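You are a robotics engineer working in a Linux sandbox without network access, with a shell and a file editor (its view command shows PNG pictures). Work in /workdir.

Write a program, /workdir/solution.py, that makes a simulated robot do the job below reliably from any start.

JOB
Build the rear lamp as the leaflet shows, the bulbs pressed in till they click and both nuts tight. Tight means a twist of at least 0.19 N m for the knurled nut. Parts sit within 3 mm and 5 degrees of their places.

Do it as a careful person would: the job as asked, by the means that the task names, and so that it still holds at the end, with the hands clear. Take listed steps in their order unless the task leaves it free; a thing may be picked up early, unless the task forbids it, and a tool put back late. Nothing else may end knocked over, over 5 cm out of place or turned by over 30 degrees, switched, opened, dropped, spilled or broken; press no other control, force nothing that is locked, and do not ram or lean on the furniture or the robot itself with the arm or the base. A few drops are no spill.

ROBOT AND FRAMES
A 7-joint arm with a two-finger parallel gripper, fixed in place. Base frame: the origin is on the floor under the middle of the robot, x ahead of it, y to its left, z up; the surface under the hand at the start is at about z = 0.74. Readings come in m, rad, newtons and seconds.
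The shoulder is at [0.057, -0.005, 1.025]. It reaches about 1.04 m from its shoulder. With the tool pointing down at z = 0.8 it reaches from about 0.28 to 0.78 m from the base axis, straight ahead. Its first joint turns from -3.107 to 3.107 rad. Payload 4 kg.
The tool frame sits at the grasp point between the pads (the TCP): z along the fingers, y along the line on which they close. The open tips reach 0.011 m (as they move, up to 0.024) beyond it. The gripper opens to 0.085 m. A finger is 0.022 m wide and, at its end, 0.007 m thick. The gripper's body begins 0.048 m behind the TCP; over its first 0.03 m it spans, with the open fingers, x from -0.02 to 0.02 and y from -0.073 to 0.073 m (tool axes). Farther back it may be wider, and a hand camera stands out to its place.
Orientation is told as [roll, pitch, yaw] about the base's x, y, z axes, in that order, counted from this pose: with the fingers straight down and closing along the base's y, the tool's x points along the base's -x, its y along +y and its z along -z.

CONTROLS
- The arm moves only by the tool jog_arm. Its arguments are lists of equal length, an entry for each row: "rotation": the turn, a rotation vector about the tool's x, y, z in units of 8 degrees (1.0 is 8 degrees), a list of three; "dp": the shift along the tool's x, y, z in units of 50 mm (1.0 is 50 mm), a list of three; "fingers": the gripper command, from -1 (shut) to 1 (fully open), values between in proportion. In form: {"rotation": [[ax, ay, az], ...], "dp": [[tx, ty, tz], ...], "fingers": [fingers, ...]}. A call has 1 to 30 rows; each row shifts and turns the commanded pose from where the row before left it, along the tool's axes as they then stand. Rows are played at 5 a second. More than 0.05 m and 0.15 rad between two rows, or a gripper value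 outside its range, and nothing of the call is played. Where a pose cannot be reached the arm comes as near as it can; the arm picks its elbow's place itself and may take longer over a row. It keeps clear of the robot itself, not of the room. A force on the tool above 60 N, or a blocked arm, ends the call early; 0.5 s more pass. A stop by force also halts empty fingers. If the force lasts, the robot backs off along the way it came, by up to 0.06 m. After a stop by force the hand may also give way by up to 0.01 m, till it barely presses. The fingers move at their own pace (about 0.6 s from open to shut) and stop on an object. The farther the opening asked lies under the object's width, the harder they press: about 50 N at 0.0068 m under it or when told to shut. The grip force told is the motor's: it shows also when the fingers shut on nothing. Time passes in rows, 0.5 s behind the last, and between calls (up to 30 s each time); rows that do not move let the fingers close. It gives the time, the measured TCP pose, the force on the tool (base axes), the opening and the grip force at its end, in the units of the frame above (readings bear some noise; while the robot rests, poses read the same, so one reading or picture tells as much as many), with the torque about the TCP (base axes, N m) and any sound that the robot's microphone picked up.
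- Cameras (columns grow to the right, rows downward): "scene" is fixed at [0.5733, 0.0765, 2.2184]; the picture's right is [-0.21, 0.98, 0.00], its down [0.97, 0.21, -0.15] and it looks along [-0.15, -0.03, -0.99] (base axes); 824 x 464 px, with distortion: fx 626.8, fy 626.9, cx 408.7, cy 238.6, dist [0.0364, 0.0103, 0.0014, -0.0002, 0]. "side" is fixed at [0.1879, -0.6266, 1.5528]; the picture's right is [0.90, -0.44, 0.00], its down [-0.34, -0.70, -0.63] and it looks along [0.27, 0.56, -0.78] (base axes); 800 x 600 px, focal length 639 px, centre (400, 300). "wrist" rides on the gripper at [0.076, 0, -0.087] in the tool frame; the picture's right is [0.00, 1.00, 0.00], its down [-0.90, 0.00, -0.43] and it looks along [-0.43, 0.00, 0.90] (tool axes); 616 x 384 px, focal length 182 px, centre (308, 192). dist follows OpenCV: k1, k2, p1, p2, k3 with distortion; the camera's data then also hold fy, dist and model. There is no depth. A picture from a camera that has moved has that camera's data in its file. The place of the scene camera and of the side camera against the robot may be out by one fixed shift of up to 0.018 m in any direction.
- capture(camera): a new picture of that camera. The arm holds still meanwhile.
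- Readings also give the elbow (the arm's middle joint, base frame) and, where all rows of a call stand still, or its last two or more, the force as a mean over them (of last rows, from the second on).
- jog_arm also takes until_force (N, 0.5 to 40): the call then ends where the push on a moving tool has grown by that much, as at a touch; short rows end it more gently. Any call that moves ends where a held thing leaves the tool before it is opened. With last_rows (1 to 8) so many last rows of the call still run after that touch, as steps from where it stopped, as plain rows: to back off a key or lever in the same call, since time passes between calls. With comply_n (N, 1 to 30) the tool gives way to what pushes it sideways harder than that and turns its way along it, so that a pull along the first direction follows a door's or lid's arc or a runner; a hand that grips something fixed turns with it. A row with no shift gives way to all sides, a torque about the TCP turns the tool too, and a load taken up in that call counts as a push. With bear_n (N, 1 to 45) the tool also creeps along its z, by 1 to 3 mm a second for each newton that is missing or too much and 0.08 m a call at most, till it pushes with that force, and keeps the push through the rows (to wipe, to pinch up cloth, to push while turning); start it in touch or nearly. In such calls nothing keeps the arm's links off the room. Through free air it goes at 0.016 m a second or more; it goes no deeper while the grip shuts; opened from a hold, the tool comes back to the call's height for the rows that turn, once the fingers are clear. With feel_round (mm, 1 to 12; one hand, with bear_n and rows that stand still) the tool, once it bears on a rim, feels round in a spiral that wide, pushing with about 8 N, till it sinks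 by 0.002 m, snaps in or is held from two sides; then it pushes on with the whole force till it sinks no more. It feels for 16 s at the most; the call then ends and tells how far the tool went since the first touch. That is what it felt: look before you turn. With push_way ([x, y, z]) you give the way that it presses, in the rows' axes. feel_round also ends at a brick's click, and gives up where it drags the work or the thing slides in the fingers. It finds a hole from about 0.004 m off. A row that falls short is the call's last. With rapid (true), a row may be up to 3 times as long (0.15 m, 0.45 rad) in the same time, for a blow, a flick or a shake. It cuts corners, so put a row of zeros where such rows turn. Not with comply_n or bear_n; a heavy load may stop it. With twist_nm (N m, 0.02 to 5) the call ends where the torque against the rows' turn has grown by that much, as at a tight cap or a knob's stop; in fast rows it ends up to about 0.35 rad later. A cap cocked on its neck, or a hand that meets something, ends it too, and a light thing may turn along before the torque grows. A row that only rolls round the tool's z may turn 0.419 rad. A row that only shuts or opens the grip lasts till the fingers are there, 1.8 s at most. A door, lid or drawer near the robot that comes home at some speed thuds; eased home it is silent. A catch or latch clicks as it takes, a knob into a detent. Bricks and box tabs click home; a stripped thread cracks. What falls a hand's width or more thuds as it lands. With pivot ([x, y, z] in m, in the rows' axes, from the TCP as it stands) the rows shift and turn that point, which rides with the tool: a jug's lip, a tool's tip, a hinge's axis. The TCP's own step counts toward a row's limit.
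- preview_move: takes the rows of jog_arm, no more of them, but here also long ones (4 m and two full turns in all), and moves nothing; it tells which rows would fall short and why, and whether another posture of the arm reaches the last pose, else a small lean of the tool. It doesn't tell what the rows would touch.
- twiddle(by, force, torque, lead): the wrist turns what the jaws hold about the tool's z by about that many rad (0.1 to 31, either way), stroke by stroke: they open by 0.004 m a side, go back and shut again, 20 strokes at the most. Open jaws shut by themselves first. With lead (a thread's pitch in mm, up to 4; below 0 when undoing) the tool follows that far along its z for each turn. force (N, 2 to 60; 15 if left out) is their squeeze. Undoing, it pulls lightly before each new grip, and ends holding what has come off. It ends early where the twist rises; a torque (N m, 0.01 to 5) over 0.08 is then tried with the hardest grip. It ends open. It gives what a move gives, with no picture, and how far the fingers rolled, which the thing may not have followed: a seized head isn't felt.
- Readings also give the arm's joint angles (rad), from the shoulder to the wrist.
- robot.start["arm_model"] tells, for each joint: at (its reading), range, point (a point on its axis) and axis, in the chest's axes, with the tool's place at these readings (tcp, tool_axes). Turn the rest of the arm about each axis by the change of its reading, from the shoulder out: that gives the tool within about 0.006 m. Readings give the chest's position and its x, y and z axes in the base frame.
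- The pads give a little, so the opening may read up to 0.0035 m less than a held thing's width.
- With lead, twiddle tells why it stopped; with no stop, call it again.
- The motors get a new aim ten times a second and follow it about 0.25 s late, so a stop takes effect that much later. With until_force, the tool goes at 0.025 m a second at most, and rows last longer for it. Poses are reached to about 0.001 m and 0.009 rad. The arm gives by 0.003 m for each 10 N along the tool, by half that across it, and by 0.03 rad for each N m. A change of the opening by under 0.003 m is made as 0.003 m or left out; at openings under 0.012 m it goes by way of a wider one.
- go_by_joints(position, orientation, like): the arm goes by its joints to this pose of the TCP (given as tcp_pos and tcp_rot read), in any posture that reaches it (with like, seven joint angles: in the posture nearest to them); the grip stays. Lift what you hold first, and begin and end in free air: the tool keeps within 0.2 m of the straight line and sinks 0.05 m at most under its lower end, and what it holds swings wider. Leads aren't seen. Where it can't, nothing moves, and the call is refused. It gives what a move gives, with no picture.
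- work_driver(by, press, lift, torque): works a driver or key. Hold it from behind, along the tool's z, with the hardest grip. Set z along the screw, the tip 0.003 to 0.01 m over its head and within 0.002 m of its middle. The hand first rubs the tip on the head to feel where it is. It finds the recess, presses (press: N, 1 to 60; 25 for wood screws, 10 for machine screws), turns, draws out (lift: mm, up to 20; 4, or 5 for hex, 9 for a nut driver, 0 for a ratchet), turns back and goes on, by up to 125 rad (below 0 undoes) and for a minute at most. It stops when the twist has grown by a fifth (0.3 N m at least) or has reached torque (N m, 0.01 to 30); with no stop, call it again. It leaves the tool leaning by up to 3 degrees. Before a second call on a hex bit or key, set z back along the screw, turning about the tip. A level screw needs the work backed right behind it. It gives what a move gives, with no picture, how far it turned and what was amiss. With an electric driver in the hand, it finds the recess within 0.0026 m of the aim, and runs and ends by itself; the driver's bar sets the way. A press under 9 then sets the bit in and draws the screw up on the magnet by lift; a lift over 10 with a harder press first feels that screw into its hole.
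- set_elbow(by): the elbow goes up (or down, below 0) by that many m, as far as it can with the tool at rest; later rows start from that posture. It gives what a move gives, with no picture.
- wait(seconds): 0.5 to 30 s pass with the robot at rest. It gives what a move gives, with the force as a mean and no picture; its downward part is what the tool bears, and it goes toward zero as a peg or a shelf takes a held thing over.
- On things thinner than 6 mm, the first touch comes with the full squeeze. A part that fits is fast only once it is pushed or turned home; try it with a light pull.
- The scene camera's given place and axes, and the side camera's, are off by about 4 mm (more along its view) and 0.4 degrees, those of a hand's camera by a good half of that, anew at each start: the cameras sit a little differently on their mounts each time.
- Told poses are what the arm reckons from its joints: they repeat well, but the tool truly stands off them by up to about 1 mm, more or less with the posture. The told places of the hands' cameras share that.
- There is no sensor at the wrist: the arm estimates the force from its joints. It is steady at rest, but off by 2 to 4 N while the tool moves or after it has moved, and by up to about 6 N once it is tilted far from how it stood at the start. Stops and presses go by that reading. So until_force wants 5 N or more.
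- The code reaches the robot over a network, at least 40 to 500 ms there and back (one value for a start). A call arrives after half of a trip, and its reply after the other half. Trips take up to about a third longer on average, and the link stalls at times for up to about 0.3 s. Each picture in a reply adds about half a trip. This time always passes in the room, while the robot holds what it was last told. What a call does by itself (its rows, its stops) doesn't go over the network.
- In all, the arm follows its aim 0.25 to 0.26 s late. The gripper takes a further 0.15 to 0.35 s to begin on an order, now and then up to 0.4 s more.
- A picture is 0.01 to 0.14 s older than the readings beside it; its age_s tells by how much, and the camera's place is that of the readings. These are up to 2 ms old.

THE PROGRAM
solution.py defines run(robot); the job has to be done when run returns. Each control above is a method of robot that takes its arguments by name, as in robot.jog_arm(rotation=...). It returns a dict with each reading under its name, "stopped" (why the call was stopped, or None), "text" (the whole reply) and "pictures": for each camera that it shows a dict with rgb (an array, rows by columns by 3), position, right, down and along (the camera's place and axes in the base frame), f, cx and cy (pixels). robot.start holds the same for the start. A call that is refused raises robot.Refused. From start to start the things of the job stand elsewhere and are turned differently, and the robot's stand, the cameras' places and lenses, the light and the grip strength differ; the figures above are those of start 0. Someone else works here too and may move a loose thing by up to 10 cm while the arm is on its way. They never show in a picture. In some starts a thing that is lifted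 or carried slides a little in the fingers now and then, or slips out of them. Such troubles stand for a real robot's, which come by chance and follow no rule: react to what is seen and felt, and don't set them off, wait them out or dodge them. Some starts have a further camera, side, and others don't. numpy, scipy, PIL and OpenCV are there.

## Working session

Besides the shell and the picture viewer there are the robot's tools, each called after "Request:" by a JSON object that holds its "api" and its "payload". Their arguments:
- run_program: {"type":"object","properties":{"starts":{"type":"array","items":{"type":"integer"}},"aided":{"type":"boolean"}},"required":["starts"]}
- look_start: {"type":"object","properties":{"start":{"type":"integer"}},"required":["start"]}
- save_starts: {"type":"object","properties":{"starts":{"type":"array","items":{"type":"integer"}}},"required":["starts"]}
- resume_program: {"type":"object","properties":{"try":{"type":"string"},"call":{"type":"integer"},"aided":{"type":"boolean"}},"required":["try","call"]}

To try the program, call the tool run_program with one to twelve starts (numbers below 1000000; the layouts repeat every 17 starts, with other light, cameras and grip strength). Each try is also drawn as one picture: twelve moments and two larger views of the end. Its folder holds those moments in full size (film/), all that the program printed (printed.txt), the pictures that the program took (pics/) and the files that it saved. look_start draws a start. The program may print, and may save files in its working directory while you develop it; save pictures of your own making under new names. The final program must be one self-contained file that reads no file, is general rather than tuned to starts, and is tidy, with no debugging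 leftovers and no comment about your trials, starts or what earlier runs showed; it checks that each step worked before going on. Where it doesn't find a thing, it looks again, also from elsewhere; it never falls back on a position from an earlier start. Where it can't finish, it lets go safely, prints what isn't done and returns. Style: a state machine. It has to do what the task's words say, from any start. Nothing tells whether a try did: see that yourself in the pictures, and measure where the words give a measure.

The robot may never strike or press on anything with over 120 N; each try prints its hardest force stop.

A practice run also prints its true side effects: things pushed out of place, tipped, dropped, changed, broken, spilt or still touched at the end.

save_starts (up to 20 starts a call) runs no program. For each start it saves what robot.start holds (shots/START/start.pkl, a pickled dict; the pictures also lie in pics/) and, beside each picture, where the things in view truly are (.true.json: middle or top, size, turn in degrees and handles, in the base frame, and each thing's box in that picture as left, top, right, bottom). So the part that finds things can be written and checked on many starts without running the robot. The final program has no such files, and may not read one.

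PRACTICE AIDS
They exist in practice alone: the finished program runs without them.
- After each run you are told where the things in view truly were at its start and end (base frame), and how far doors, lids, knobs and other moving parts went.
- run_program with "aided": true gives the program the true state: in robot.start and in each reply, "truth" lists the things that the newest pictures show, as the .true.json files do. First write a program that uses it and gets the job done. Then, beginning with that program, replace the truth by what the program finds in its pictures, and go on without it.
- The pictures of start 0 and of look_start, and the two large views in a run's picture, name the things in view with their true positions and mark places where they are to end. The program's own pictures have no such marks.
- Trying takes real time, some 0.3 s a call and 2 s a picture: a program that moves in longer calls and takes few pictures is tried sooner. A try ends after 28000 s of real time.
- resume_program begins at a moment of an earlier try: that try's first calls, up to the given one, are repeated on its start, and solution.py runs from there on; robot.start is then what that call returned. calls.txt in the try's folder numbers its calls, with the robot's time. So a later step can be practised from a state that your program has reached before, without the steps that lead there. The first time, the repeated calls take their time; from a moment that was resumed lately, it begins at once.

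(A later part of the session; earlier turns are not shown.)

```bash
cd /workdir && sed -n 1,260p src/60_job.py
```

```text
# ---------------------------------------------------------------- the state machine

MOST_TROUBLES, MOST_TAKES = 14, 20
LOOKOUTS = (-0.35, 1.4)
RAILS_BEGIN = 0.22
NUDGES = 0.0008 * vec((0, 0), (-1, 0), (1, 0), (-2, 0), (2, 0), (-0.5, 0.8), (0.5, -0.8), (0.5, 0.8), (-0.5, -0.8), (-3, 0), (3, 0))
THREAD, RUN_DOWN = 0.001, 35.0
TORQUES, TIGHT = (0.4, 0.3, 0.25), 0.25


class Stuck(Trouble):
    """The job cannot be finished."""


class Job:
    """Each state is a method that does one thing, checks it and returns the next state.

    survey -> calibrate -> for each part: find -> plan -> take -> bring -> insert -> check -> tighten -> withdraw -> report.
    A bulb is pressed and a nut run down after insert; a part that cannot be fitted as it lies is first drawn near or
    laid down elsewhere. After a trouble, recover frees the hand and goes on at the state noted in resume.
    """

    def __init__(self, robot):
        self.hand = Hand(robot)
        self.arm, self.bench, self.kin = self.hand.arm, self.hand.bench, self.hand.arm.kin
        self.resume = self.survey
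        self.tight = False
        self.troubles, self.takes, self.fittings = 0, 0, 0
        self.survey_views, self.hints, self.failed_grasps = [], [], []
        self.pose, self.view, self.choice, self.resting_place = None, None, None, None

    @property
    def part(self):
        return STEPS[len(self.bench.fitted)][0]

    @property
    def x(self):
        return STEPS[len(self.bench.fitted)][1]

    def run(self, state):
        while state:
            try:
                state = state()
            except (Trouble, ArithmeticError, LookupError, ValueError, cv2.error) as trouble:
                state = self.after(state, trouble)

    def after(self, state, trouble):
        """The state that follows a trouble."""
        print(f"trouble: {trouble}")
        self.troubles += 1
        if state in (self.give_up, self.withdraw):
            return self.withdraw if state == self.give_up else self.report
        if isinstance(trouble, Slip):
            self.hints = [self.arm.pose.p] + [self.arm.pose.p + 0.13 * heading(angle) for angle in FULL_TURN[::2]]
        return self.give_up if isinstance(trouble, Stuck) or self.troubles > MOST_TROUBLES else self.recover

    def begin_step(self):
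        self.troubles, self.takes, self.hints, self.failed_grasps = 0, 0, [], []
        self.resume = self.find if len(self.bench.fitted) < len(STEPS) else self.tighten
        return self.resume

    def end_step(self):
        self.bench.fitted.append((self.part, self.x))
        return self.begin_step

    # ------------------------------------------------------------ getting to know the bench

    def survey(self):
        """Finds the housing roughly, from two places of the arm."""
        self.arm.grip(LOOKING)
        self.hand.rise()
        here = self.hand.azimuth(self.arm.pose.p)
        self.survey_views = []
        for azimuth in sorted(LOOKOUTS, key=lambda angle: abs(angle - here)):
            self.hand.repose(azimuth + 0.15 * (self.troubles % 4))
            self.survey_views += [("wrist", self.hand.look()), *self.hand.look_round().items()]
        middle = flat(self.kin.shoulder) + UP * (TABLE + HOUSING_TOP)
        found = [spot for _, view in self.survey_views for spot in HOUSING_STENCIL.find(view, middle, 0.7)]
        if not found:
            raise Trouble("the housing is not in sight")
        lamp = max(found, key=lambda spot: spot[0])[1]
        amber_left = np.cross(lamp.p - middle, lamp.R[:, 0])[2] > 0
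        self.bench.lamp = upright(lamp.p, lamp.yaw + (0 if amber_left else math.pi))
        self.find_leaflet()
        return self.calibrate

    def find_leaflet(self):
        behind = self.bench.lamp.at_height(TABLE) @ upright((0, -0.25, 0), -math.pi / 2)
        yaws = behind.yaw + np.radians(np.arange(-40, 41, 4))
        found = [spot for _, view in self.survey_views for spot in LEAFLET_STENCIL.find(view, behind.p, 0.25, yaws)]
        if not found:
            raise Trouble("the leaflet is not in sight")
        self.bench.leaflet = max(found, key=lambda spot: spot[0])[1]

    def calibrate(self):
        """Measures the housing from close by, and with it how the cameras truly sit."""
        hand, lamp = self.hand, self.bench.lamp
        hand.mount = Mount()
        view = hand.look_at(lamp.p, 0.22)
        spots = view and HOUSING_STENCIL.find(view, lamp.p, 0.06, lamp.yaw + np.radians(np.arange(-10, 11, 2)))
        if not spots:
            raise Trouble("the housing is not where it seemed to be")
        lamp, views = spots[0][1], []
        for swivel, pitch, slant in ((0.0, 0.3, 0.6), (0.0, 0.0, 0.1), (math.pi / 2, 0.0, 0.1)):
            hand.go(hand.viewpoint(lamp.p, 0.17, lamp.yaw + math.pi / 2 + swivel, pitch, slant))
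            views.append(hand.look())
        hand.mount.true, lamp, fit = calibrate(views, hand.mount, lamp)
        if fit.share < 0.6:
            raise Trouble("the housing could not be measured")
        self.bench.lamp = lamp
        for name in hand.fixed:
            views = [view for camera, view in self.survey_views if camera == name]
            spots = [spot for view in views for spot in HOUSING_STENCIL.find(view, lamp.p, 0.04)]
            if spots:
                hand.fixed[name] += flat(lamp.p - max(spots, key=lambda spot: spot[0])[1].p)
            for view in views:
                view.camera = view.told.shifted(hand.fixed[name])
        self.find_leaflet()
        self.survey_views = []
        return self.begin_step

    # ------------------------------------------------------------ finding a part

    def spots(self, views, leniency):
        middle = self.bench.lamp.at_height(TABLE + self.part.plan_height).p
        found = [spot for view in views
                 for spot in self.part.stencil.find(view.masked(self.bench.hulls()), middle, 0.7, leniency=leniency)]
        return [spot.p for _, spot in sorted(found, key=lambda spot: -spot[0]) if norm(flat(spot.p - self.kin.shoulder)) < 1.05]

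    def leads(self):
        """Places where the part may be, likeliest first; each source is asked only when those before are used up."""
        hand, lamp = self.hand, self.bench.lamp
        yield from self.hints
        yield from self.spots(hand.look_round().values(), 1.5)[:2]
        for swivel in (1.0, -1.0):
            hand.go(hand.lookout(hand.azimuth(lamp.p) + swivel))
            yield from self.spots([hand.look(), *hand.look_round().values()], 1.0)[:3]
        for y, along in ((0.13, np.arange(0.4, -0.7, -0.2)), (-0.12, np.arange(-0.6, 0.5, 0.2)), (0.0, np.arange(0.5, -0.6, -0.2))):
            yield from (lamp((x, y, 0)) for x in along)

    def sight(self, lead):
        """The part's pose from two close looks near a lead; it may lie anyhow, also on other things."""
        self.view = self.hand.look_at(flat(lead) + UP * (TABLE + 0.01))
        pose = self.view and locate(self.view.masked(self.bench.hulls()), self.part, lead)
        second = self.view and self.hand.look_from_beside()
        if not second:
            return pose
        again = pose and seen_again(second, self.part, pose, 0.5)
        if again and norm(again.p - pose.p) < 0.0025:
            return pose
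        return self.bench.locate_fallen([self.view, second], self.part, lead) or (None if self.troubles % 3 else pose)

    def find(self):
        """Goes from lead to lead till the hand camera shows the part."""
        self.resume = self.find
        self.arm.grip(LOOKING)
        visited = []
        for lead in self.leads():
            while all(norm(flat(lead - place)) > 0.03 for place in visited):
                visited.append(lead)
                self.pose = self.sight(lead)
                if self.pose and norm(flat(self.pose.p - lead)) < 0.05:
                    self.hints = [self.pose.p]
                    return self.rest_of_step(self.bench.lamp) or self.plan
                lead = self.pose.p if self.pose else lead
        raise (Stuck if self.troubles > 3 else Trouble)(f"the {self.part.name} is not in sight")

    # ------------------------------------------------------------ taking a part

    def fittings_for(self, held):
        """The ways to set the part on the lamp from this hold, as (ease, turn), best first."""
        found = []
        for yaw in self.part.seat_yaws(held):
            tool = self.bench.lamp @ upright((self.x, 0, self.part.entry), yaw) @ held.inv()
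            if self.bench.headroom(tool(hand_points(0.04)), TABLE + CLUTTER, -0.01) > 0:
                found.append((self.kin.ease(tool) + 0.02 * self.kin.margin(self.kin.posture(tool)), yaw))
        return sorted((entry for entry in found if entry[0] > 0.1), reverse=True)

    def rated_grasps(self):
        """The grasps that the arm can make on the part as it lies, as (cost, number, direct), cheapest first."""
        rated = []
        for number, grasp in enumerate(self.part.grasps(self.pose)):
            cost = grasp.cost + self.bench.risk(grasp.tool, grasp.opening, grasp.width, [self.view])
            cost += 2 * sum(norm(tool.p - grasp.tool.p) + 0.05 * norm(tool.R - grasp.tool.R) < 0.015 for tool in self.failed_grasps)
            ease = min(self.kin.ease(grasp.tool.raised(by)) for by in (0.0, 0.06)) if cost < math.inf else -1
            if ease > 0:
                direct = grasp.direct and bool(self.fittings_for(grasp.tool.inv() @ self.pose))
                rated.append((cost + 1 - ease + (0 if direct else 3), number, direct))
        return sorted(rated)

    def handy(self, pose, views=()):
        """Whether a part that lay like this could be taken with ease, and fitted or stood up from that hold."""
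        return any(self.bench.risk(grasp.tool, grasp.opening, grasp.width, views) + grasp.cost * grasp.direct < 0.7
                   and self.kin.ease(grasp.tool) > 0.5 and (grasp.rights or self.fittings_for(grasp.tool.inv() @ pose))
                   for grasp in self.part.grasps(pose) if grasp.rights or grasp.direct and grasp.cost < 0.5)

    def place_on_rails(self):
        """Where a plate that lies too far out on the rails could be drawn to; None if it is not on them."""
        lamp, pose = self.bench.lamp, self.pose
        along = lamp.inv()(pose.p)[0]
        level = upright(pose.p, pose.yaw).at_height(TABLE + RAIL_TOP)
        places = [level.shifted(-distance * lamp.R[:, 0]) for distance in np.arange(0.06, along - RAILS_BEGIN, 0.02)]
        if not places or not TABLE + 0.003 < pose.p[2] < TABLE + RAIL_TOP + 0.003:
            return None
        return next(filter(self.handy, places), places[-1])

    def bare_places(self, R, views):
        """Poses in which the part, turned like R and then about the vertical, lies on bare bench; nearest first."""
        middle = self.part.body.mean(0)
        shape = (self.part.body - middle) @ R.T
        around = np.vstack([(shape * (1, 1, 0) + 0.035 * heading(angle)) * scale for angle in FULL_TURN for scale in (0.5, 1.0)])
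        spots = self.bench.lamp.at_height(TABLE)(box_corners(np.arange(-0.66, 0.5, 0.03), np.arange(-0.24, 0.125, 0.03), (0,)))
        spots = [spot for spot in spots if 0.3 < norm(flat(spot - self.kin.shoulder)) < 0.75]
        offered = []
        for spot in sorted(spots, key=lambda spot: norm(spot - self.pose.p)):
            if all(norm(spot - other) > 0.05 for other in offered):
                for yaw in sorted(wrap(FULL_TURN), key=abs):
                    if np.max([view.tint_at("bench", upright(spot, yaw)(around)) for view in views], axis=0).min() > 0.5:
                        offered.append(spot)
                        yield upright(spot - UP * shape[:, 2].min(), yaw) @ Pose(-R @ middle, R)

    def place_on_bench(self, grasp, laying, views):
        """Where the part could be laid down from this grasp, to be taken better; None if nowhere."""
        R = laying(grasp.tool.R[:, 1]) @ self.pose.R
        hold = self.pose.inv() @ grasp.tool
        lowest_of_hand = (hold(hand_points(grasp.opening)) @ R[2]).min() - (self.part.body @ R[2]).min()
        second_best = None
        for place in self.bare_places(R, views) if lowest_of_hand > 0.008 else ():
            tool = place @ hold
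            if self.kin.ease(tool) > 0.3 and self.bench.risk(tool, grasp.opening, grasp.width, views) < 1.0:
                if self.handy(self.part.lying(place), views):
                    return place
                second_best = second_best or place
        return second_best if R[2, 2] > self.pose.R[2, 2] + 0.5 else None

    def plan(self):
        """Chooses the grasp; where none leads to the lamp, also a place to bring the part to for a better one."""
        self.takes += 1
        if self.takes > MOST_TAKES:
            raise Stuck(f"the {self.part.name} cannot be fitted")
        others = [plate for plate in PLATES if self.part in PLATES and PLATES.index(plate) > PLATES.index(self.part)]
        self.bench.plates = list(filter(None, (locate(self.view, plate, self.pose.p, 0.16) for plate in others)))
        views, grasps = None, self.part.grasps(self.pose)
        for laying, (_, self.choice, direct) in itertools.product(self.part.layings(self.pose), self.rated_grasps()[:40]):
            grasp = grasps[self.choice]
            if direct:
                self.resting_place = None
                return self.take
            if grasp.width:
                views = views or [view.masked(self.bench.hulls()) for view in (self.view, *self.hand.look_round().values())]
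            self.resting_place = self.place_on_bench(grasp, laying, views) if grasp.width else self.place_on_rails()
            if self.resting_place:
                return self.take if grasp.width else self.draw_near
        raise Trouble(f"no way to take the {self.part.name}")

    def confirm(self):
        """Checks that the part is still where it was seen; returns the chosen grasp for its refined pose."""
        pose = seen_again(self.hand.look(), self.part, self.pose)
        if pose is None:
            raise Trouble(f"the {self.part.name} is no longer where it was")
```

```bash
cd /workdir && sed -n 260,500p src/60_job.py; cat hooks.py drops.py
```

```text
            raise Trouble(f"the {self.part.name} is no longer where it was")
        self.pose = pose
        return self.part.grasps(pose)[self.choice]

    def reach_for(self, short):
        """Lowers the fingers to the chosen grasp, or to within short of it."""
        hand, arm = self.hand, self.arm
        grasp = self.part.grasps(self.pose)[self.choice]
        top = max(TABLE + CLUTTER, self.pose(self.part.body)[:, 2].max())
        above = grasp.tool.raised(top + 0.012 - grasp.tool(finger_points(grasp.opening, grasp.opening))[:, 2].min())
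        arm.opening = grasp.opening
        self.failed_grasps.append(grasp.tool)
        hand.go(above)
        grasp = self.confirm()
        arm.move(grasp.tool.at_height(above.p[2]))
        arm.feel(grasp.tool.p[2], 0.005, 7.0)
        for _ in range(2):
            if self.part in PLATES and grasp.width and short < arm.pose.p[2] - grasp.tool.p[2] < 0.016:
                hand.make_room()
                arm.move(grasp.tool.at_height(arm.aim.p[2]))
                arm.feel(grasp.tool.p[2], 0.005, 7.0)
        if arm.pose.p[2] > grasp.tool.p[2] + short:
            raise Trouble(f"something is in the way at the {self.part.name}")

    def take(self):
        """Lowers the open fingers round the part, closes them and lifts it."""
        hand, arm = self.hand, self.arm
        self.reach_for(0.002)
        grasp = self.confirm()
        arm.settle(grasp.tool)
        hand.close(self.part, self.pose, grasp)
        if not arm.move(arm.aim.raised(0.03), 0.005, until_force=15.0):
            hand.set_down()
            raise Trouble(f"the {self.part.name} does not come free")
        self.failed_grasps.pop()
        self.fittings = 0
        return self.lay_down if self.resting_place else self.bring

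    def draw_near(self):
        """Hooks the closed fingers into the plate's middle window and draws it along the rails."""
        arm = self.arm
        self.reach_for(0.007)
        way = flat(self.resting_place.p - self.pose.p)
        arm.move(arm.aim.shifted(way + 0.012 * unit(way) + 0.001 * UP), 0.005, until_force=20.0)
        arm.move(arm.aim.shifted(-0.008 * unit(way)), 0.004)
        arm.move(arm.aim.raised(0.06), 0.01)
        self.hints = [self.resting_place.p]
        return self.find

    def lay_down(self):
        """Sets the carried part on its resting place."""
        self.hand.go((self.resting_place @ self.hand.held.inv()).raised(0.03))
        self.hand.set_down()
        self.hints = [self.resting_place.p]
        return self.find

    # ------------------------------------------------------------ fitting a part

    def bring(self):
        """Carries the part to the lamp and lines it up just above its place; each new go aims a little beside the last."""
        hand, arm, part = self.hand, self.arm, self.part
        self.resume, self.hints = self.press if part is BULB else self.check, [self.bench.lamp((self.x, 0, 0))]
        ways = self.fittings_for(hand.held)
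        if not ways or self.fittings >= len(NUDGES):
            raise Trouble(f"the {part.name} does not go on from this hold")
        place = upright((self.x, 0, 0), ways[0][1])
        hover = place.raised(LAMP_TOP + 0.014)
        hand.go(self.bench.lamp @ hover.shifted(vec(0, part.aside, 0)) @ hand.held.inv())
        lamp = self.bench.lamp_in(hand.look_at_load())
        arm.move(lamp @ hover @ hand.held.inv())
        nudge = turn(UP * arm.aim.yaw) @ vec(*NUDGES[self.fittings], 0)
        entry = (lamp @ place.raised(part.entry)).shifted(nudge)
        arm.move(entry @ hand.held.inv(), 0.005, until_force=7.0)
        if not isinstance(part, Turned):
            hand.look_at_load()
        arm.settle(entry @ hand.held.inv(), part.lever)
        self.fittings += 1
        return self.insert

    def height(self):
        """How far the carried part's underside is above the housing's top, where it is highest."""
        return (self.bench.lamp.inv() @ self.arm.pose @ self.hand.held)(self.part.foot)[:, 2].max()

    def insert(self):
        """Lowers the part by feel; if it does not go deep enough, draws it out for another go."""
        hand, arm, part = self.hand, self.arm, self.part
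        start = arm.aim
        offset = start.p[2] - self.height()
        if arm.feel(offset + max(part.aim, part.entry - 0.01), 0.001) and part.aim < part.entry - 0.01:
            arm.feel(offset + part.aim, 0.003 if part.entry - part.aim > 0.02 else 0.001)
        if part is BULB and part.enough < self.height() < SOCKET_TOP - 0.002:
            arm.feel(offset + part.aim, 0.001)
        if part in PLATES:
            hand.look_at_load()
        if self.height() > part.enough:
            arm.move(start, 0.005)
            return self.bring
        if part is NUT:
            arm.load_width = None
            return self.run_down
        hand.let_go()
        return self.resume

    def press(self):
        """Pushes the bulb home with the closed finger tips, till it clicks."""
        hand, arm = self.hand, self.arm
        self.resume = self.press
        home = self.bench.lamp((self.x, 0, BULB_TOP + tip_reach(0.0)))
        arm.opening = 0.0
        hand.go(hand.straight_down(home + UP * 0.022))
        arm.heard = ""
        if arm.feel(home[2] - 0.004, 0.002):
            self.resume = self.find
            raise Trouble("there is no bulb in the socket")
        if arm.pose.p[2] > home[2] + (0.008 if self.troubles else 0.005):
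            self.resume = self.find
            raise Trouble("the bulb stands too high to be pressed")
        was_home = arm.pose.p[2] < home[2]
        arm.press(52.0)
        clicked = bool(arm.heard)
        arm.move(arm.aim.raised(0.04), 0.02)
        if not clicked and not (was_home and self.troubles):
            raise Trouble("the bulb did not click")
        return self.end_step

    def straddle(self, x, height):
        """Sets the open fingers round the nut on a stud, which stands that far above its seat."""
        hand, arm = self.hand, self.arm
        tool = hand.straight_down(self.bench.lamp((x, 0, NUT.seat + height + 0.006 + tip_reach(2 * NUT_R))))
        arm.opening = 2 * (NUT_R + NUT.gap)
        hand.go(tool.raised(0.035))
        arm.feel(tool.p[2], 0.005, 7.0)
        if arm.pose.p[2] > tool.p[2] + 0.003:
            raise Trouble("something is in the way at a nut")
        arm.settle(tool)

    def screw(self, angle, torque):
        """Turns the nut between the fingers by up to that angle; returns the twist at which it stopped, else 0."""
        arm = self.arm
        while angle > 0.5:
            arm.call("twiddle", by=min(angle, 31.0), force=15, torque=torque, lead=1000 * THREAD)
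            arm.opening = arm.width
            if arm.stopped:
                told = re.search(r"(\d+\.\d+) N m", arm.stopped)
                return float(told[1]) if told else torque if "rose to the torque" in arm.stopped else 0.0
            angle -= max(arm.reply["fingers rolled"], 1.0)
        return 0.0

    def run_down(self):
        """Runs the nut down to just above the bezel; drawn up alone, it would tip the bezel."""
        self.screw(RUN_DOWN, TIGHT)
        self.hand.let_go(0.004)
        return self.check

    def run_down_further(self):
        """Takes hold of a nut that stands high on its stud and runs it down."""
        self.resume = self.check
        self.takes += 1
        if self.takes > MOST_TAKES:
            raise Stuck("a nut does not run down its stud")
        height = self.bench.lamp.inv()(self.pose.p)[2] - NUT.seat
        self.straddle(self.x, height)
        self.screw(2 * math.pi * (height - 0.001) / THREAD, TIGHT)
        self.hand.let_go(0.004)
        return self.check

    def rest_of_step(self, lamp):
        """The state that is left to do for the part as it was last seen; None unless it is on its way into its place."""
        off = (lamp @ Pose((self.x, 0, self.part.seat))).inv() @ self.pose
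        if norm(flat(off.p)) > 0.003 or off.R[2, 2] < math.cos(0.06) or off.p[2] < -0.004:
            return None
        if self.part is BULB:
            return self.press if off.p[2] < 0.008 else None
        return self.end_step if off.p[2] < 0.004 else self.run_down_further if self.part is NUT else None

    def check(self):
        """Looks whether the part sits in its place, from up to three sides."""
        hand, part = self.hand, self.part
        for look in (hand.look, lambda: hand.look_at(self.bench.lamp((self.x, 0, part.seat)), 0.18), hand.look_from_beside):
            view = look()
            lamp = view and self.bench.lamp_in(view.masked([self.bench.lamp(part.body + (self.x, 0, part.seat))]))
            self.pose = view and seen_in_place(view, part, lamp @ Pose((self.x, 0, part.seat)))
            state = self.pose and self.rest_of_step(lamp)
            if state:
                return state
            self.arm.grip(LOOKING)
        self.resume = self.find
        raise Trouble(f"the {part.name} is not in its place")

    def draw_up(self, x):
        """Turns a nut till the twist says that it is tight; returns how far the fingers rolled at the last."""
        self.straddle(x, 0.0)
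        if not any(self.screw(14.0, torque) >= TIGHT for torque in TORQUES):
            raise Trouble("a nut does not get tight")
        rolled = self.arm.reply["fingers rolled"]
        self.hand.let_go(0.004)
        return rolled

    def tighten(self):
        """Draws the nuts up in turn, then again, since each may ease the other."""
        for repeat in range(3):
            if max([self.draw_up(x) for x in STUDS[::-1]]) < 1.0 and repeat:
                break
        self.tight = True
        return self.withdraw

    # ------------------------------------------------------------ troubles and the end

    def free_hand(self):
        """Puts back what the hand carries, and lifts the fingers clear."""
        hand, arm = self.hand, self.arm
        if hand.carries:
            self.resume, self.resting_place = self.find, self.pose
            self.lay_down()
        elif arm.width > 0.002 and arm.reply["gripper_force"] > 4:
            hand.set_down()
        else:
            arm.move(arm.aim.raised(0.05), 0.02)

    def recover(self):
        self.free_hand()
        return self.resume

    def give_up(self):
        self.free_hand()
        return self.withdraw

    def withdraw(self):
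        if self.hand.carries:
            self.hand.set_down()
        self.hand.rise()
        return self.report

    def report(self):
        left = [f"fit the {part.name}" for part, _ in STEPS[len(self.bench.fitted):]] + ([] if self.tight else ["tighten the nuts"])
        print("not done: " + ", ".join(left) if left else "the lamp is built")


def run(robot):
    job = Job(robot)
    job.run(job.survey)


# ==== practice hooks (never part of the final file)
import pickle, time, traceback, builtins, io, base64, zlib
np.set_printoptions(precision=4, suppress=True, linewidth=220)
_S = {'shots': [], 'job': None, 'state': '', 'truth': None, 'n': 0, 'snaps': {}, 'log': None, 'brief': []}
def log(*a):
    _S['log'].write(' '.join(str(x) for x in a) + '\n'); _S['log'].flush()
def print(*a):
    log('>>', *a); j = _S['job']; _S['brief'].append('%s@%d/%d' % (' '.join(str(x) for x in a)[:60].replace('trouble: ', '!'), len(j.bench.fitted), _S['n']))
def _true(part):
    return [t for t in (_S['truth'] or []) if part.name in t['name']]
def _parts(): return list({id(p): p for p, _ in STEPS}.values())
def _plain(o):
    if isinstance(o, Part): return ('@part', o.name)
    if isinstance(o, (Pose, Mount, Bench, Grasp)): return ('@obj', type(o).__name__, {k: _plain(v) for k, v in o.__dict__.items()})
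    if isinstance(o, (View, _Spy, Job, Hand, Arm, Kinematics)): return ('@skip',)
    if isinstance(o, np.ndarray): return o
    if callable(o): return ('@state', getattr(o, '__name__', ''))
    if isinstance(o, (list, tuple)): return type(o)(_plain(x) for x in o)
    if isinstance(o, dict): return {k: _plain(v) for k, v in o.items() if k not in ('pictures',)}
    return o
def _fancy(o, job):
    if isinstance(o, tuple) and o and isinstance(o[0], str) and o[0][:1] == '@':
        if o[0] == '@part': return next(p for p in _parts() if p.name == o[1])
        if o[0] == '@state': return getattr(job, o[1], None)
        if o[0] == '@skip': return None
        C = globals()[o[1]]; x = C() if C is not Grasp else object.__new__(C); x.__dict__.update({k: _fancy(v, job) for k, v in o[2].items()}); return x
    if isinstance(o, (list, tuple)): return type(o)(_fancy(x, job) for x in o)
    if isinstance(o, dict): return {k: _fancy(v, job) for k, v in o.items()}
    return o
class _Spy:
    def __init__(self, robot, start): self._r = robot; self.start = start; self.Refused = robot.Refused
    def __getattr__(self, name):
        f = getattr(self._r, name)
        def call(**kw):
            r = f(**kw); _S['n'] += 1
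            if r.get('truth') is not None and (name == 'capture' and kw['camera'] == 'wrist'): _S['truth'] = r['truth']
            if name == 'capture':
                j = _S['job']; p = dict(r['pictures'][kw['camera']]); m = j.hand.mount
                p['rgb'] = cv2.imencode('.png', p['rgb'])[1]
                _S['shots'].append(dict(tag='%s %s' % (_S['state'], kw['camera']), pic=p, width=j.arm.width, mount=(m.true.p, m.true.R), cam=kw['camera'], call=_S['n'], truth=r.get('truth'), step=len(j.bench.fitted), shift=j.hand.fixed.get(kw['camera']),
                    joints=j.arm.joints, lamp=j.bench.lamp and (j.bench.lamp.p, j.bench.lamp.R), leaflet=j.bench.leaflet and (j.bench.leaflet.p, j.bench.leaflet.R), held=j.hand.held and (j.hand.held.p, j.hand.held.R), pose=j.pose and (j.pose.p, j.pose.R)))
            elif r.get('stopped') or r.get('heard') or name == 'twiddle' or _S['state'] in VERBOSE:
                st = r.get('stopped') or ''
                log('      #%d %s t=%.0f p=%s F=%s T=%s w=%.4f/%.0f stop=%r heard=%r %s' % (_S['n'], name, r['clock'], r['tcp_pos'], r['wrist_force'], r['torque'], r['width'], r['gripper_force'], 'touch' if 'as was asked' in st else st[:200], r.get('heard'), r.get('fingers rolled', '')))
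                if 'left the tool' in st: _S['brief'].append('SLIP(%s)' % _S['state'])
            return r
        return call
VERBOSE = ('draw_near',)
def _wrap_state(name):
    f = getattr(Job, name)
    def g(self):
        _S['state'] = name; a = self.arm
        _S['snaps'][_S['n']] = (name, [_plain(o.__dict__) for o in (self, self.hand, self.arm)])
        log('[%s] step %d call %d shot %d t=%.0f p=%s q=%s' % (name, len(self.bench.fitted), _S['n'], len(_S['shots']), a.reply['clock'], a.pose.p.round(3), a.joints.round(1)))
        t0 = time.process_time(); r = f(self)
        if name == 'survey' or name == 'calibrate':
            m = self.hand.mount
            log('    lamp', self.bench.lamp.p, round(self.bench.lamp.yaw, 4), 'leaflet', self.bench.leaflet.p, round(self.bench.leaflet.yaw, 2), 'mount', ((m.true.p - m.told.p) * 1000).round(1), (turn_of(m.true.R @ m.told.R.T) * 1000).round(1))
        if name == 'find' and self.pose: log('    found', self.part.name, self.pose(self.part.body.mean(0)), 'tilt %.2f' % math.acos(min(1, self.pose.R[2, 2])), [(t['centre'], t['tilt']) for t in _true(self.part)], 'cpu %.1f' % (time.process_time() - t0))
        if name == 'plan':
            g_ = self.part.grasps(self.pose)[self.choice]
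            log('    grasp', self.choice, 'cost %.2f risk %.2f ease %.2f pitch %.2f w %.3f/%.3f' % (g_.cost, self.bench.risk(g_.tool, g_.opening, g_.width, [self.view]), self.kin.ease(g_.tool), g_.tool.tilt, g_.width, g_.opening), 'rest', self.resting_place and self.resting_place.p, 'plates', len(self.bench.plates), 'cpu %.1f' % (time.process_time() - t0))
        if name == 'bring' and self.hand.carries: log('    lined up', ((self.bench.lamp.inv() @ a.pose @ self.hand.held)([(0, 0, 0), (self.part.lever, 0, 0)]).ravel() * 1000).round(1))
        if name == 'check':
            log('    seen', self.pose and (self.bench.lamp.inv()(self.pose.p) * 1000 - vec(self.x, 0, self.part.seat) * 1000).round(1), self.pose and round(self.pose.tilt, 3), r.__name__)
            if _S['truth']: log('    true', [(self.bench.lamp.inv()(t['centre']) * 1000).round(1).tolist() + [t['tilt']] for t in _true(self.part)])
        return r
    g.__name__ = name; setattr(Job, name, g)
for _n in 'survey calibrate find plan take draw_near lay_down bring insert press run_down run_down_further check tighten recover give_up withdraw report'.split():
    _wrap_state(_n)
_fp, _cal, _fh, _height, _letgo, _fallen, _go, _play = fit_pose, calibrate, fit_held, Job.height, Hand.let_go, Bench.locate_fallen, Hand.go, Arm.play
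def fit_pose(sights, guess, sigma, reaches=(6, 3, 1.5, 1.5)):
    P, f = _fp(sights, guess, sigma, reaches)
    if _S['state'] not in ('find', 'plan'): log('      fit', np.round(f.x * 1000, 1), 'share %.2f n %d' % (f.share, f.count))
    return P, f
def fit_held(view, part, holds):
    h, slid = _fh(view, part, holds); held = holds[0]
    c = vec(0, 0, (part.body[:, 2].max() + part.body[:, 2].min()) / 2)
    T = _true(part); tt = min(T, key=lambda t: norm(vec(*t['centre']) - view.tool.p)) if T else None
    log('      held', (held(c) * 1000).round(1), 'now', h and ((h(c) - held(c)) * 1000).round(1), h and round(math.degrees((view.tool @ h).tilt), 1), 'SLID' if slid else '',
        'TRUE', tt and ((view.tool.inv()(tt['centre']) - held(c)) * 1000).round(1), tt and tt['tilt'])
    if slid or not h: _S['brief'].append('%s@%d' % ('slid' if slid else 'unseen', len(_S['job'].bench.fitted)))
    return h, slid
def height(self):
    h = _height(self); log('      height %.1f (enough %.1f)' % (h * 1000, self.part.enough * 1000)); return h
Job.height = height
def let_go(self, gap=0.006):
    _letgo(self, gap)
    if _S['state'] == 'tighten' and _S['truth']:
        self.look(); log('    nuts', [((self.bench.lamp.inv()(t['centre']) * 1000).round(1).tolist(), t.get('yaw'), t['tilt']) for t in _true(NUT)])
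Hand.let_go = let_go
def locate_fallen(self, views, part, near, radius=0.13):
    t0 = time.process_time(); p = _fallen(self, views, part, near, radius)
    log('      fallen near', near, '->', p and p(part.body.mean(0)), p and p.R[:, 2], [(t['centre'], t['tilt']) for t in _true(part)], 'cpu %.1f' % (time.process_time() - t0)); return p
Bench.locate_fallen = locate_fallen
DROPS = {}
def go(self, goal):
    step = len(self.bench.fitted)
    _S['drop'] = DROPS.pop(step) if _S['state'] == 'bring' and self.carries and step in DROPS else None
    return _go(self, goal)
def play(self, path, **options):
    t = _S.pop('drop', None)
    if t is not None:
        k = max(1, int(len(path) * t)); _play(self, path[:k]); log('    INJECTED DROP at', self.pose.p, _S['job'].bench.lamp.inv()(self.pose.p)); _S['brief'].append('DROP')
        self.robot.jog_arm(rotation=[[0, 0, 0]] * 3, dp=[[0, 0, 0]] * 3, fingers=[min(1.0, 2 * (self.width + 0.012) / OPEN - 1)] * 3)
        self.load_width = None; raise Slip('the part left the fingers')
    return _play(self, path, **options)
Hand.go, Arm.play = go, play
def calibrate(views, mount, housing):
    r = _cal(views, mount, housing); log('      cal', np.round(r[2].x * 1000, 1), 'share %.2f n %d' % (r[2].share, r[2].count)); return r
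def run(robot):
    _S['log'] = open('log.txt', 'w'); start = dict(robot.start); snap = None
    if 'SNAPSHOT' in globals():
        first, _S['n'], snap = pickle.loads(zlib.decompress(base64.b64decode(SNAPSHOT))); start = {**first, **{k: v for k, v in start.items() if k not in ('pictures', 'arm_model')}}
    else: first = {**start, 'pictures': dict.fromkeys(start['pictures'])}
    job = _S['job'] = Job(_Spy(robot, start))
    if 'PLAN_DROPS' in globals(): DROPS.update(PLAN_DROPS(np.random.default_rng(zlib.crc32(repr(first['joint angles']).encode() + bytes(np.asarray(robot.start['pictures']['scene']['rgb'][::50, ::50]).ravel()) if not snap else b'')))); log('drops', DROPS)
    try:
        if snap:
            for o, d in zip((job, job.hand, job.arm), snap[1]):
                o.__dict__.update({k: _fancy(v, job) for k, v in d.items() if not (isinstance(v, tuple) and v == ('@skip',)) and k != 'survey_views'})
            job.bench = job.hand.bench
            state = getattr(job, snap[0])
            if 'RESUME' in globals(): state = RESUME(job) or state
            job.run(state)
        else: job.run(job.survey)
    except BaseException: log(traceback.format_exc()); builtins.print(traceback.format_exc()[-600:])
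    finally:
        pickle.dump(_S['shots'], open('shots.pkl', 'wb')); pickle.dump((first, _S['snaps']), open('snaps.pkl', 'wb')); builtins.print('; '.join(_S['brief'])[-700:])

def PLAN_DROPS(rng):
    steps = rng.choice(11, 4, replace=False)
    return {int(s): float(rng.choice([0.02, rng.uniform(0.05, 0.3), rng.uniform(0.1, 0.7)])) for s in steps}
```

```bash
cd /workdir && cat t39.py t40.py t41.py; cat t28.py | head -40; cat shots.py dev.py ed.py lg.sh resume.py stats.py; ls runs | tail -20; nproc
```

```text
from shots import *
# pairs of looks at a nut, with the truth
D=[]
for d in sorted(glob.glob('runs/029_*')):
    st=int(d.split('start')[1]); S=pickle.load(open(d+'/shots.pkl','rb')); n={}
    for i in range(len(S)-1):
        a,b=S[i],S[i+1]
        if a['tag']==b['tag']=='find wrist' and a['step']>=9 and a['truth'] and np.abs(vec(*a['pic']['along'])-b['pic']['along']).max()<0.02 and b['call']-a['call']<5 and 0.04<norm(vec(*a['pic']['position'])-b['pic']['position'])<0.11:
            c=vec(*a['pic']['position'])
            for t in a['truth']:
                key=(tuple(np.round(t['centre'],2)),t['tilt'])
                if 'nut' in t['name'] and t['centre'][2]<0.79 and norm(flat(vec(*t['centre'])-c))<0.1 and n.get(key,0)<2:
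                    n[key]=n.get(key,0)+1; D.append(dict(start=st,i=i,a=a,b=b,true=t))
pickle.dump(D,open('v/nuts.pkl','wb')); print(len(D),sum(d['true']['tilt']>10 for d in D))
from t28 import *
import time
def shell(profile,count=24):
    P=[];N=[]
    for (r0,z0),(r1,z1) in zip(profile,profile[1:]):
        L=math.hypot(r1-r0,z1-z0); k=math.ceil(L/0.003)
        for t in (np.arange(k)+0.5)/k:
            r,z=r0+(r1-r0)*t,z0+(z1-z0)*t
            p,_,out=ring((0,0,z),r,count); P.append(p); N.append((out*(z1-z0)-UP*(r1-r0))/k*2*math.pi*r/count)
    return np.vstack(P),np.vstack(N)
PTS,NRM=shell([(0.003,0),(0.0075,0),(0.0075,0.0045),(0.013,0.007),(0.013,0.017),(0.003,0.017)]); PTS=PTS-UP*0.0085
AREA=np.linalg.norm(NRM,axis=1)
def gleam(views,X):
    """X: x,y,lift,tilt vector (2)"""
    R=Rotation.from_rotvec(np.c_[X[:,3:5],0*X[:,0]]).as_matrix()
    pts=PTS@R.transpose(0,2,1); nrm=NRM@R.transpose(0,2,1)
    p=np.c_[X[:,:2],TABLE+abs(X[:,2])-pts[...,2].min(1)]
    tot=0
    for v,img in views:
        s=unit(v.camera.p-p.mean(0)); f=nrm@s
        w=np.maximum(f,0)*(2*f*nrm[...,2]/AREA**2>s[2])
        tot=tot+(w*v.sample(img,v.project(pts+p[:,None]))).sum(1)
    return tot*1e6/len(views)-4000*abs(X[:,2]),p,R
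def search(views,c):
    rng=np.random.default_rng(0); out=[]
    views=[(v,(2*tint_of('grey',v.soft)-1)*v.open) for v in views]
    for tilt in (0,0.9,1.57,math.pi):
        yaws=FULL_TURN if 0<tilt<3 else [0]
        X=np.array([(c[0],c[1],0,tilt*math.cos(a),tilt*math.sin(a)) for a in yaws])
        for sc in (1,0.7,0.5,0.35,0.25,0.15):
            X=np.vstack([X,X[rng.integers(len(X),size=240)]+sc*rng.normal(size=(240,5))*(0.005,0.005,0.004,0.2,0.2)])
            X[:,3:5]*=(tilt/np.maximum(np.hypot(X[:,3],X[:,4]),1e-9))[:,None]
            s,p,R=gleam(views,X); k=np.argsort(-s)[:12]; X=X[k]
        out.append((s[k[0]],p[k[0]],R[k[0]],X[0,2]))
    return out
if __name__=='__main__':
  for e in pickle.load(open('v/nuts.pkl','rb')):
    V=[load(dict(s=e[k])) for k in 'ab']; t=e['true']; t0=time.time()
    out=search(V,vec(*t['centre'])+(0.003,-0.003,0)); b=max(out,key=lambda o:o[0])
    print(e['start'],e['i'],'tilt',t['tilt'],'yaw',t['yaw'],[round(o[0]) for o in out],'err',((b[1]-t['centre'])*1000).round(1),'axis',round(math.degrees(bearing(b[2][:,2]))),'%.1fs'%(time.time()-t0))
from t28 import *
for run in (28,29):
  for d in sorted(glob.glob(f'runs/{run:03d}_*')):
    S=pickle.load(open(d+'/shots.pkl','rb')); out=[]
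    for step in (7,8):
        E=[e for e in S if e['tag']=='check wrist' and e['step']==step]
        if not E: continue
        v=load(dict(s=E[-1])); place=v.lamp@Pose((0,0,BEZEL.seat)); row=[]
        for part in (BEZEL,REFLECTOR):
            place=v.lamp@Pose((0,0,part.seat))
            pose,fit=best_fit(fit_pose([(v,part.edges)],place.raised(by),(0.001,0.001,0.002,0.02,0.02,0.01),(4,3,1.5,1.5)) for by in (0.0,0.005,0.01))
            pose2,fit2=fit_pose([(v,part.edges)],place,(0.0007,0.0007,0.0005,0.005,0.003,0.005),(3,1.5,1.5))
            row.append('%.2f/%d %.2f'%(fit.share,fit.count,fit2.share))
        pts=(v.lamp@Pose((0,0,BEZEL.seat)))(BEZEL.skin); 
        out.append('%s bz %s rf %s dark %.2f'%('ABS' if step==7 else 'IN ',*row,v.tint_at('dark',pts).sum()/v.sees(pts).sum()))
    print(d[5:],' | '.join(out))
from shots import *
D=pickle.load(open('v/held.pkl','rb'))
def load(e):
    s=e['s']; m=Mount(); m.true=Pose(*s['mount']); p=dict(s['pic']); p['rgb']=cv2.imdecode(p['rgb'],1)
    v=View(p,s['width'],m); v.part=STEPS[s['step']][0]; v.tag=s['tag']; v.lamp=Pose(*s['lamp']); return v
def axes(v):
    across=v.tool.R[:,1]; ahead=unit(np.cross(across,UP)); return np.array([ahead,across,np.cross(ahead,across)])
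def centre(part): return vec(0,0,(part.body[:,2].max()+part.body[:,2].min())/2)
if __name__=='__main__':
  key=None
  for e in D:
    v=load(e); part=v.part
    if sys.argv[1] not in part.name: continue
    if key!=(e['start'],e['hold']): key=(e['start'],e['hold']); holds=[Pose(*e['first'])]; print(); print('%6s %-6s'%(e['start'],part.name[:6]),end=' '); n=0
    n+=1
    if n>3: continue
    h,slid=fit_held(v,part,holds)
    if slid: holds.append(h)
    c=centre(part); A=axes(v); t=vec(*e['true']['centre']); a0=(v.tool@holds[0])(c)
    f=lambda x:'(%4.1f %4.1f %4.1f)'%tuple(1000*A@x)
    print('| true',f(t-a0),'t%d'%e['true']['tilt'],'err',f((v.tool@h)(c)-t) if h else None,'t%d'%round(math.degrees((v.tool@h).tilt)) if h else '','S' if slid else ' ',end=' ')
import sys
from dev import *
def shots(run,start="*"):
    out=[]
    for s in pickle.load(open(glob.glob(f'/workdir/runs/{int(run):03d}_start{start}/shots.pkl')[0],'rb')):
        m=Mount()
        if isinstance(s,tuple):
            m.true=Pose(s[3],s[4]); v=View(s[1],s[2],m); v.tag=s[0]
        else:
            m.true=Pose(*s['mount']); p=dict(s['pic']); p['rgb']=cv2.imdecode(p['rgb'],1); s['pic']=p
            v=View(p,s['width'],m) if s['cam']=='wrist' else View(p); v.tag=s['tag']; v.s=s
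            for k in('lamp','leaflet','held','pose'): setattr(v,k,s[k] and Pose(*s[k]))
            v.step=s['step']; v.truth=s['truth']; v.part=STEPS[min(v.step,10)][0]
        out.append(v)
    return out
def model(v,part,P): return P(part.edges(P.inv()(v.camera.p)).points)
class FakeRobot:
    class Refused(Exception): pass
def fake_job(start,v):
    R=FakeRobot(); R.start=pickle.load(open(f'/workdir/shots/{start}/start.pkl','rb')); j=Job(R)
    j.bench.lamp=v.lamp; j.bench.leaflet=v.leaflet; j.bench.fitted=STEPS[:v.step]; j.view=v; return j
if __name__=='__main__':
    V=shots(*sys.argv[1].split("."))
    if len(sys.argv)>2:
        idx=eval(sys.argv[2]); crop=eval(sys.argv[3]); sc=float(sys.argv[4]); cols=int(sys.argv[5])
        sheet('v/a.png',[draw(V[i],None,sc,crop) for i in idx],cols,[f'{i} {V[i].tag}' for i in idx])
    else: print([(i,v.tag) for i,v in enumerate(V)])
import pickle, sys, glob, os, json
src=''.join(open(f).read() for f in sorted(glob.glob('/workdir/src/*.py')))
exec(compile(src,'/workdir/v/all.py','exec')); open('/workdir/v/all.py','w').write(src)
np.set_printoptions(precision=4,suppress=True,linewidth=200)
def draw(view,pts,sc=3,crop=None,im=None,col=(255,0,255)):
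    if im is None: im=cv2.resize(view.rgb.clip(0,255).astype(np.uint8),None,fx=sc,fy=sc,interpolation=cv2.INTER_CUBIC)
    if pts is not None and len(pts):
        for (u,v),s in zip(view.project(pts),view.sees(pts)):
            if abs(u)<5000 and abs(v)<5000: cv2.circle(im,(int(round(((u+0.5)*sc-0.5)*16)),int(round(((v+0.5)*sc-0.5)*16))),14,col if s else (255,255,0),-1,cv2.LINE_AA,4)
    if crop is not None: im=im[int(crop[1]*sc):int(crop[3]*sc),int(crop[0]*sc):int(crop[2]*sc)]
    return im
def around(view,pt,half,hy=None):
    u,v=view.project(np.array(pt)); hy=hy or half
    u=int(np.clip(u,half,view.size[0]-half)); v=int(np.clip(v,hy,view.size[1]-hy)); return (u-half,v-hy,u+half,v+hy)
def sheet(f,ims,cols,labels=None):
    h=max(i.shape[0] for i in ims); w=max(i.shape[1] for i in ims)
    rows=(len(ims)+cols-1)//cols; M=np.zeros((rows*h,cols*w,3),np.uint8)
    for k,i in enumerate(ims):
        M[k//cols*h:k//cols*h+i.shape[0],k%cols*w:k%cols*w+i.shape[1]]=i if i.ndim==3 else i[...,None]
        if labels: cv2.putText(M,str(labels[k]),(k%cols*w+3,k//cols*h+14),0,0.5,(255,255,0),1)
    cv2.imwrite(f,M[:,:,::-1])
def rounded(hl,hw,rc,z,step=0.006):
    P=[];T=[]
    for s in (1,-1):
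        for x in np.linspace(-1,1,41)*(hl-rc): P.append((x,s*hw,z)); T.append((-s,0,0))
        for y in np.linspace(-1,1,7)*(hw-rc): P.append((s*hl,y,z)); T.append((0,s,0))
        for t in (1,-1):
            for a in np.linspace(0.25,1.32,3): P.append((s*(hl-rc+rc*math.cos(a)),t*(hw-rc+rc*math.sin(a)),z)); T.append((-t*math.sin(a),s*math.cos(a),0))
    T=np.array(T,float); return np.array(P),T,np.cross(T,UP)
def fit_general(views,geo,p0,sig,reaches=(6,3,1.5,1.5),least=10):
    """geo(p,i)->(points,tangents,use,camera)"""
    names=list(sig); s=np.array([sig[k] for k in names]); u=np.zeros(len(s))
    P=lambda u:{**p0,**{k:p0.get(k,0)+u[j]*s[j] for j,k in enumerate(names)}}
    for reach in reaches:
        M=[]
        for i,v in enumerate(views):
            pts,tan,use,cam=geo(P(u),i); v.camera=cam
            px,n,st,seen=v.find_edges(pts,tan,reach); g=use&seen&(st>least); M.append((g,px[g],n[g]))
        def res(u,split=False):
            p=P(u); out=[]
            for i,v in enumerate(views):
                pts,_,_,cam=geo(p,i); g,px,n=M[i]; out.append(np.einsum('ij,ij->i',v.project(pts[g],cam)-px,n)+p.get('bias',0))
            return out if split else np.concatenate(out)
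        sc=max(0.3,reach/4)
        for _ in range(3):
            r=res(u); J=np.stack([(res(u+1e-3*e)-r)*1e3 for e in np.eye(len(u))],1)
            for _ in range(4):
                w=1/(1+(r/sc)**2)/(3*sc)**2; H=J.T@(J*w[:,None])+np.eye(len(u)); st=-np.linalg.solve(H,J.T@(w*r)+u); u=u+st; r=r+J@st
    return P(u),res(u,True),dict(zip(names,np.sqrt(np.diag(np.linalg.inv(H)))*s))
def sub(f,a,b):
    f='/workdir/src/'+f if '/' not in f else f
    s=open(f).read(); assert s.count(a)==1,(f,a,s.count(a)); open(f,'w').write(s.replace(a,b))
def cut(f,a,b,new):
    f='/workdir/src/'+f if '/' not in f else f
    s=open(f).read(); i=s.index(a); j=s.index(b,i+1) if b else len(s); open(f,'w').write(s[:i]+new+s[j:])
#!/bin/bash
# lg.sh RUN START STEP
awk -v s="step $3 " '/^\[/{f=index($0,s)>0} f' runs/$(printf %03d $1)_start$2/log.txt | grep -v "^      fit" | cut -c1-${4:-210}
"""resume.py RUN.START CALL [extra files]: builds solution.py to go on from that snapshot"""
import sys, pickle, glob, zlib, base64, subprocess
run, start = sys.argv[1].split('.'); call = int(sys.argv[2])
d = glob.glob(f'/workdir/runs/{int(run):03d}_start{start}')[0]
first, snaps = pickle.load(open(d + '/snaps.pkl', 'rb'))
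open('/workdir/v/snap.py', 'w').write('\nSNAPSHOT = %r\n' % base64.b64encode(zlib.compress(pickle.dumps((first, call, snaps[call])))).decode())
subprocess.run(['/workdir/build.sh', 'hooks.py', 'v/snap.py', *sys.argv[3:]]); print(d, snaps[call][0])
import sys,glob,re,collections
for d in sorted(glob.glob(f'runs/{int(sys.argv[1]):03d}_*'),key=lambda d:int(d.split('start')[1])):
    L=[(m.group(1),int(m.group(2)),int(m.group(3)),int(m.group(4))) for m in re.finditer(r'^\[(\w+)\] step (\d+) call (\d+) shot \d+ t=(\d+)',open(d+'/log.txt').read(),re.M)]
    J=[int(l.split()[0]) for l in open(d+'/calls.txt') if 'go_by' in l]
    where=[next((f'{s}{k}' for s,k,c,t in L[::-1] if c<j),'') for j in J][2:]
    ins=collections.Counter(k for s,k,c,t in L if s=='insert'); lay=collections.Counter(k for s,k,c,t in L if s=='lay_down')
    print(d[9:],'inserts',''.join(str(min(ins[k],9)) for k in range(11)),'lay',''.join(str(min(lay[k],9)) for k in range(11)),'joints',' '.join(where))
028_start58
028_start59
028_start60
028_start61
028_start62
028_start64
028_start66
028_start67
029_start69
029_start71
029_start72
029_start73
029_start74
029_start76
029_start77
029_start79
029_start80
029_start82
029_start83
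029_start84
2
```

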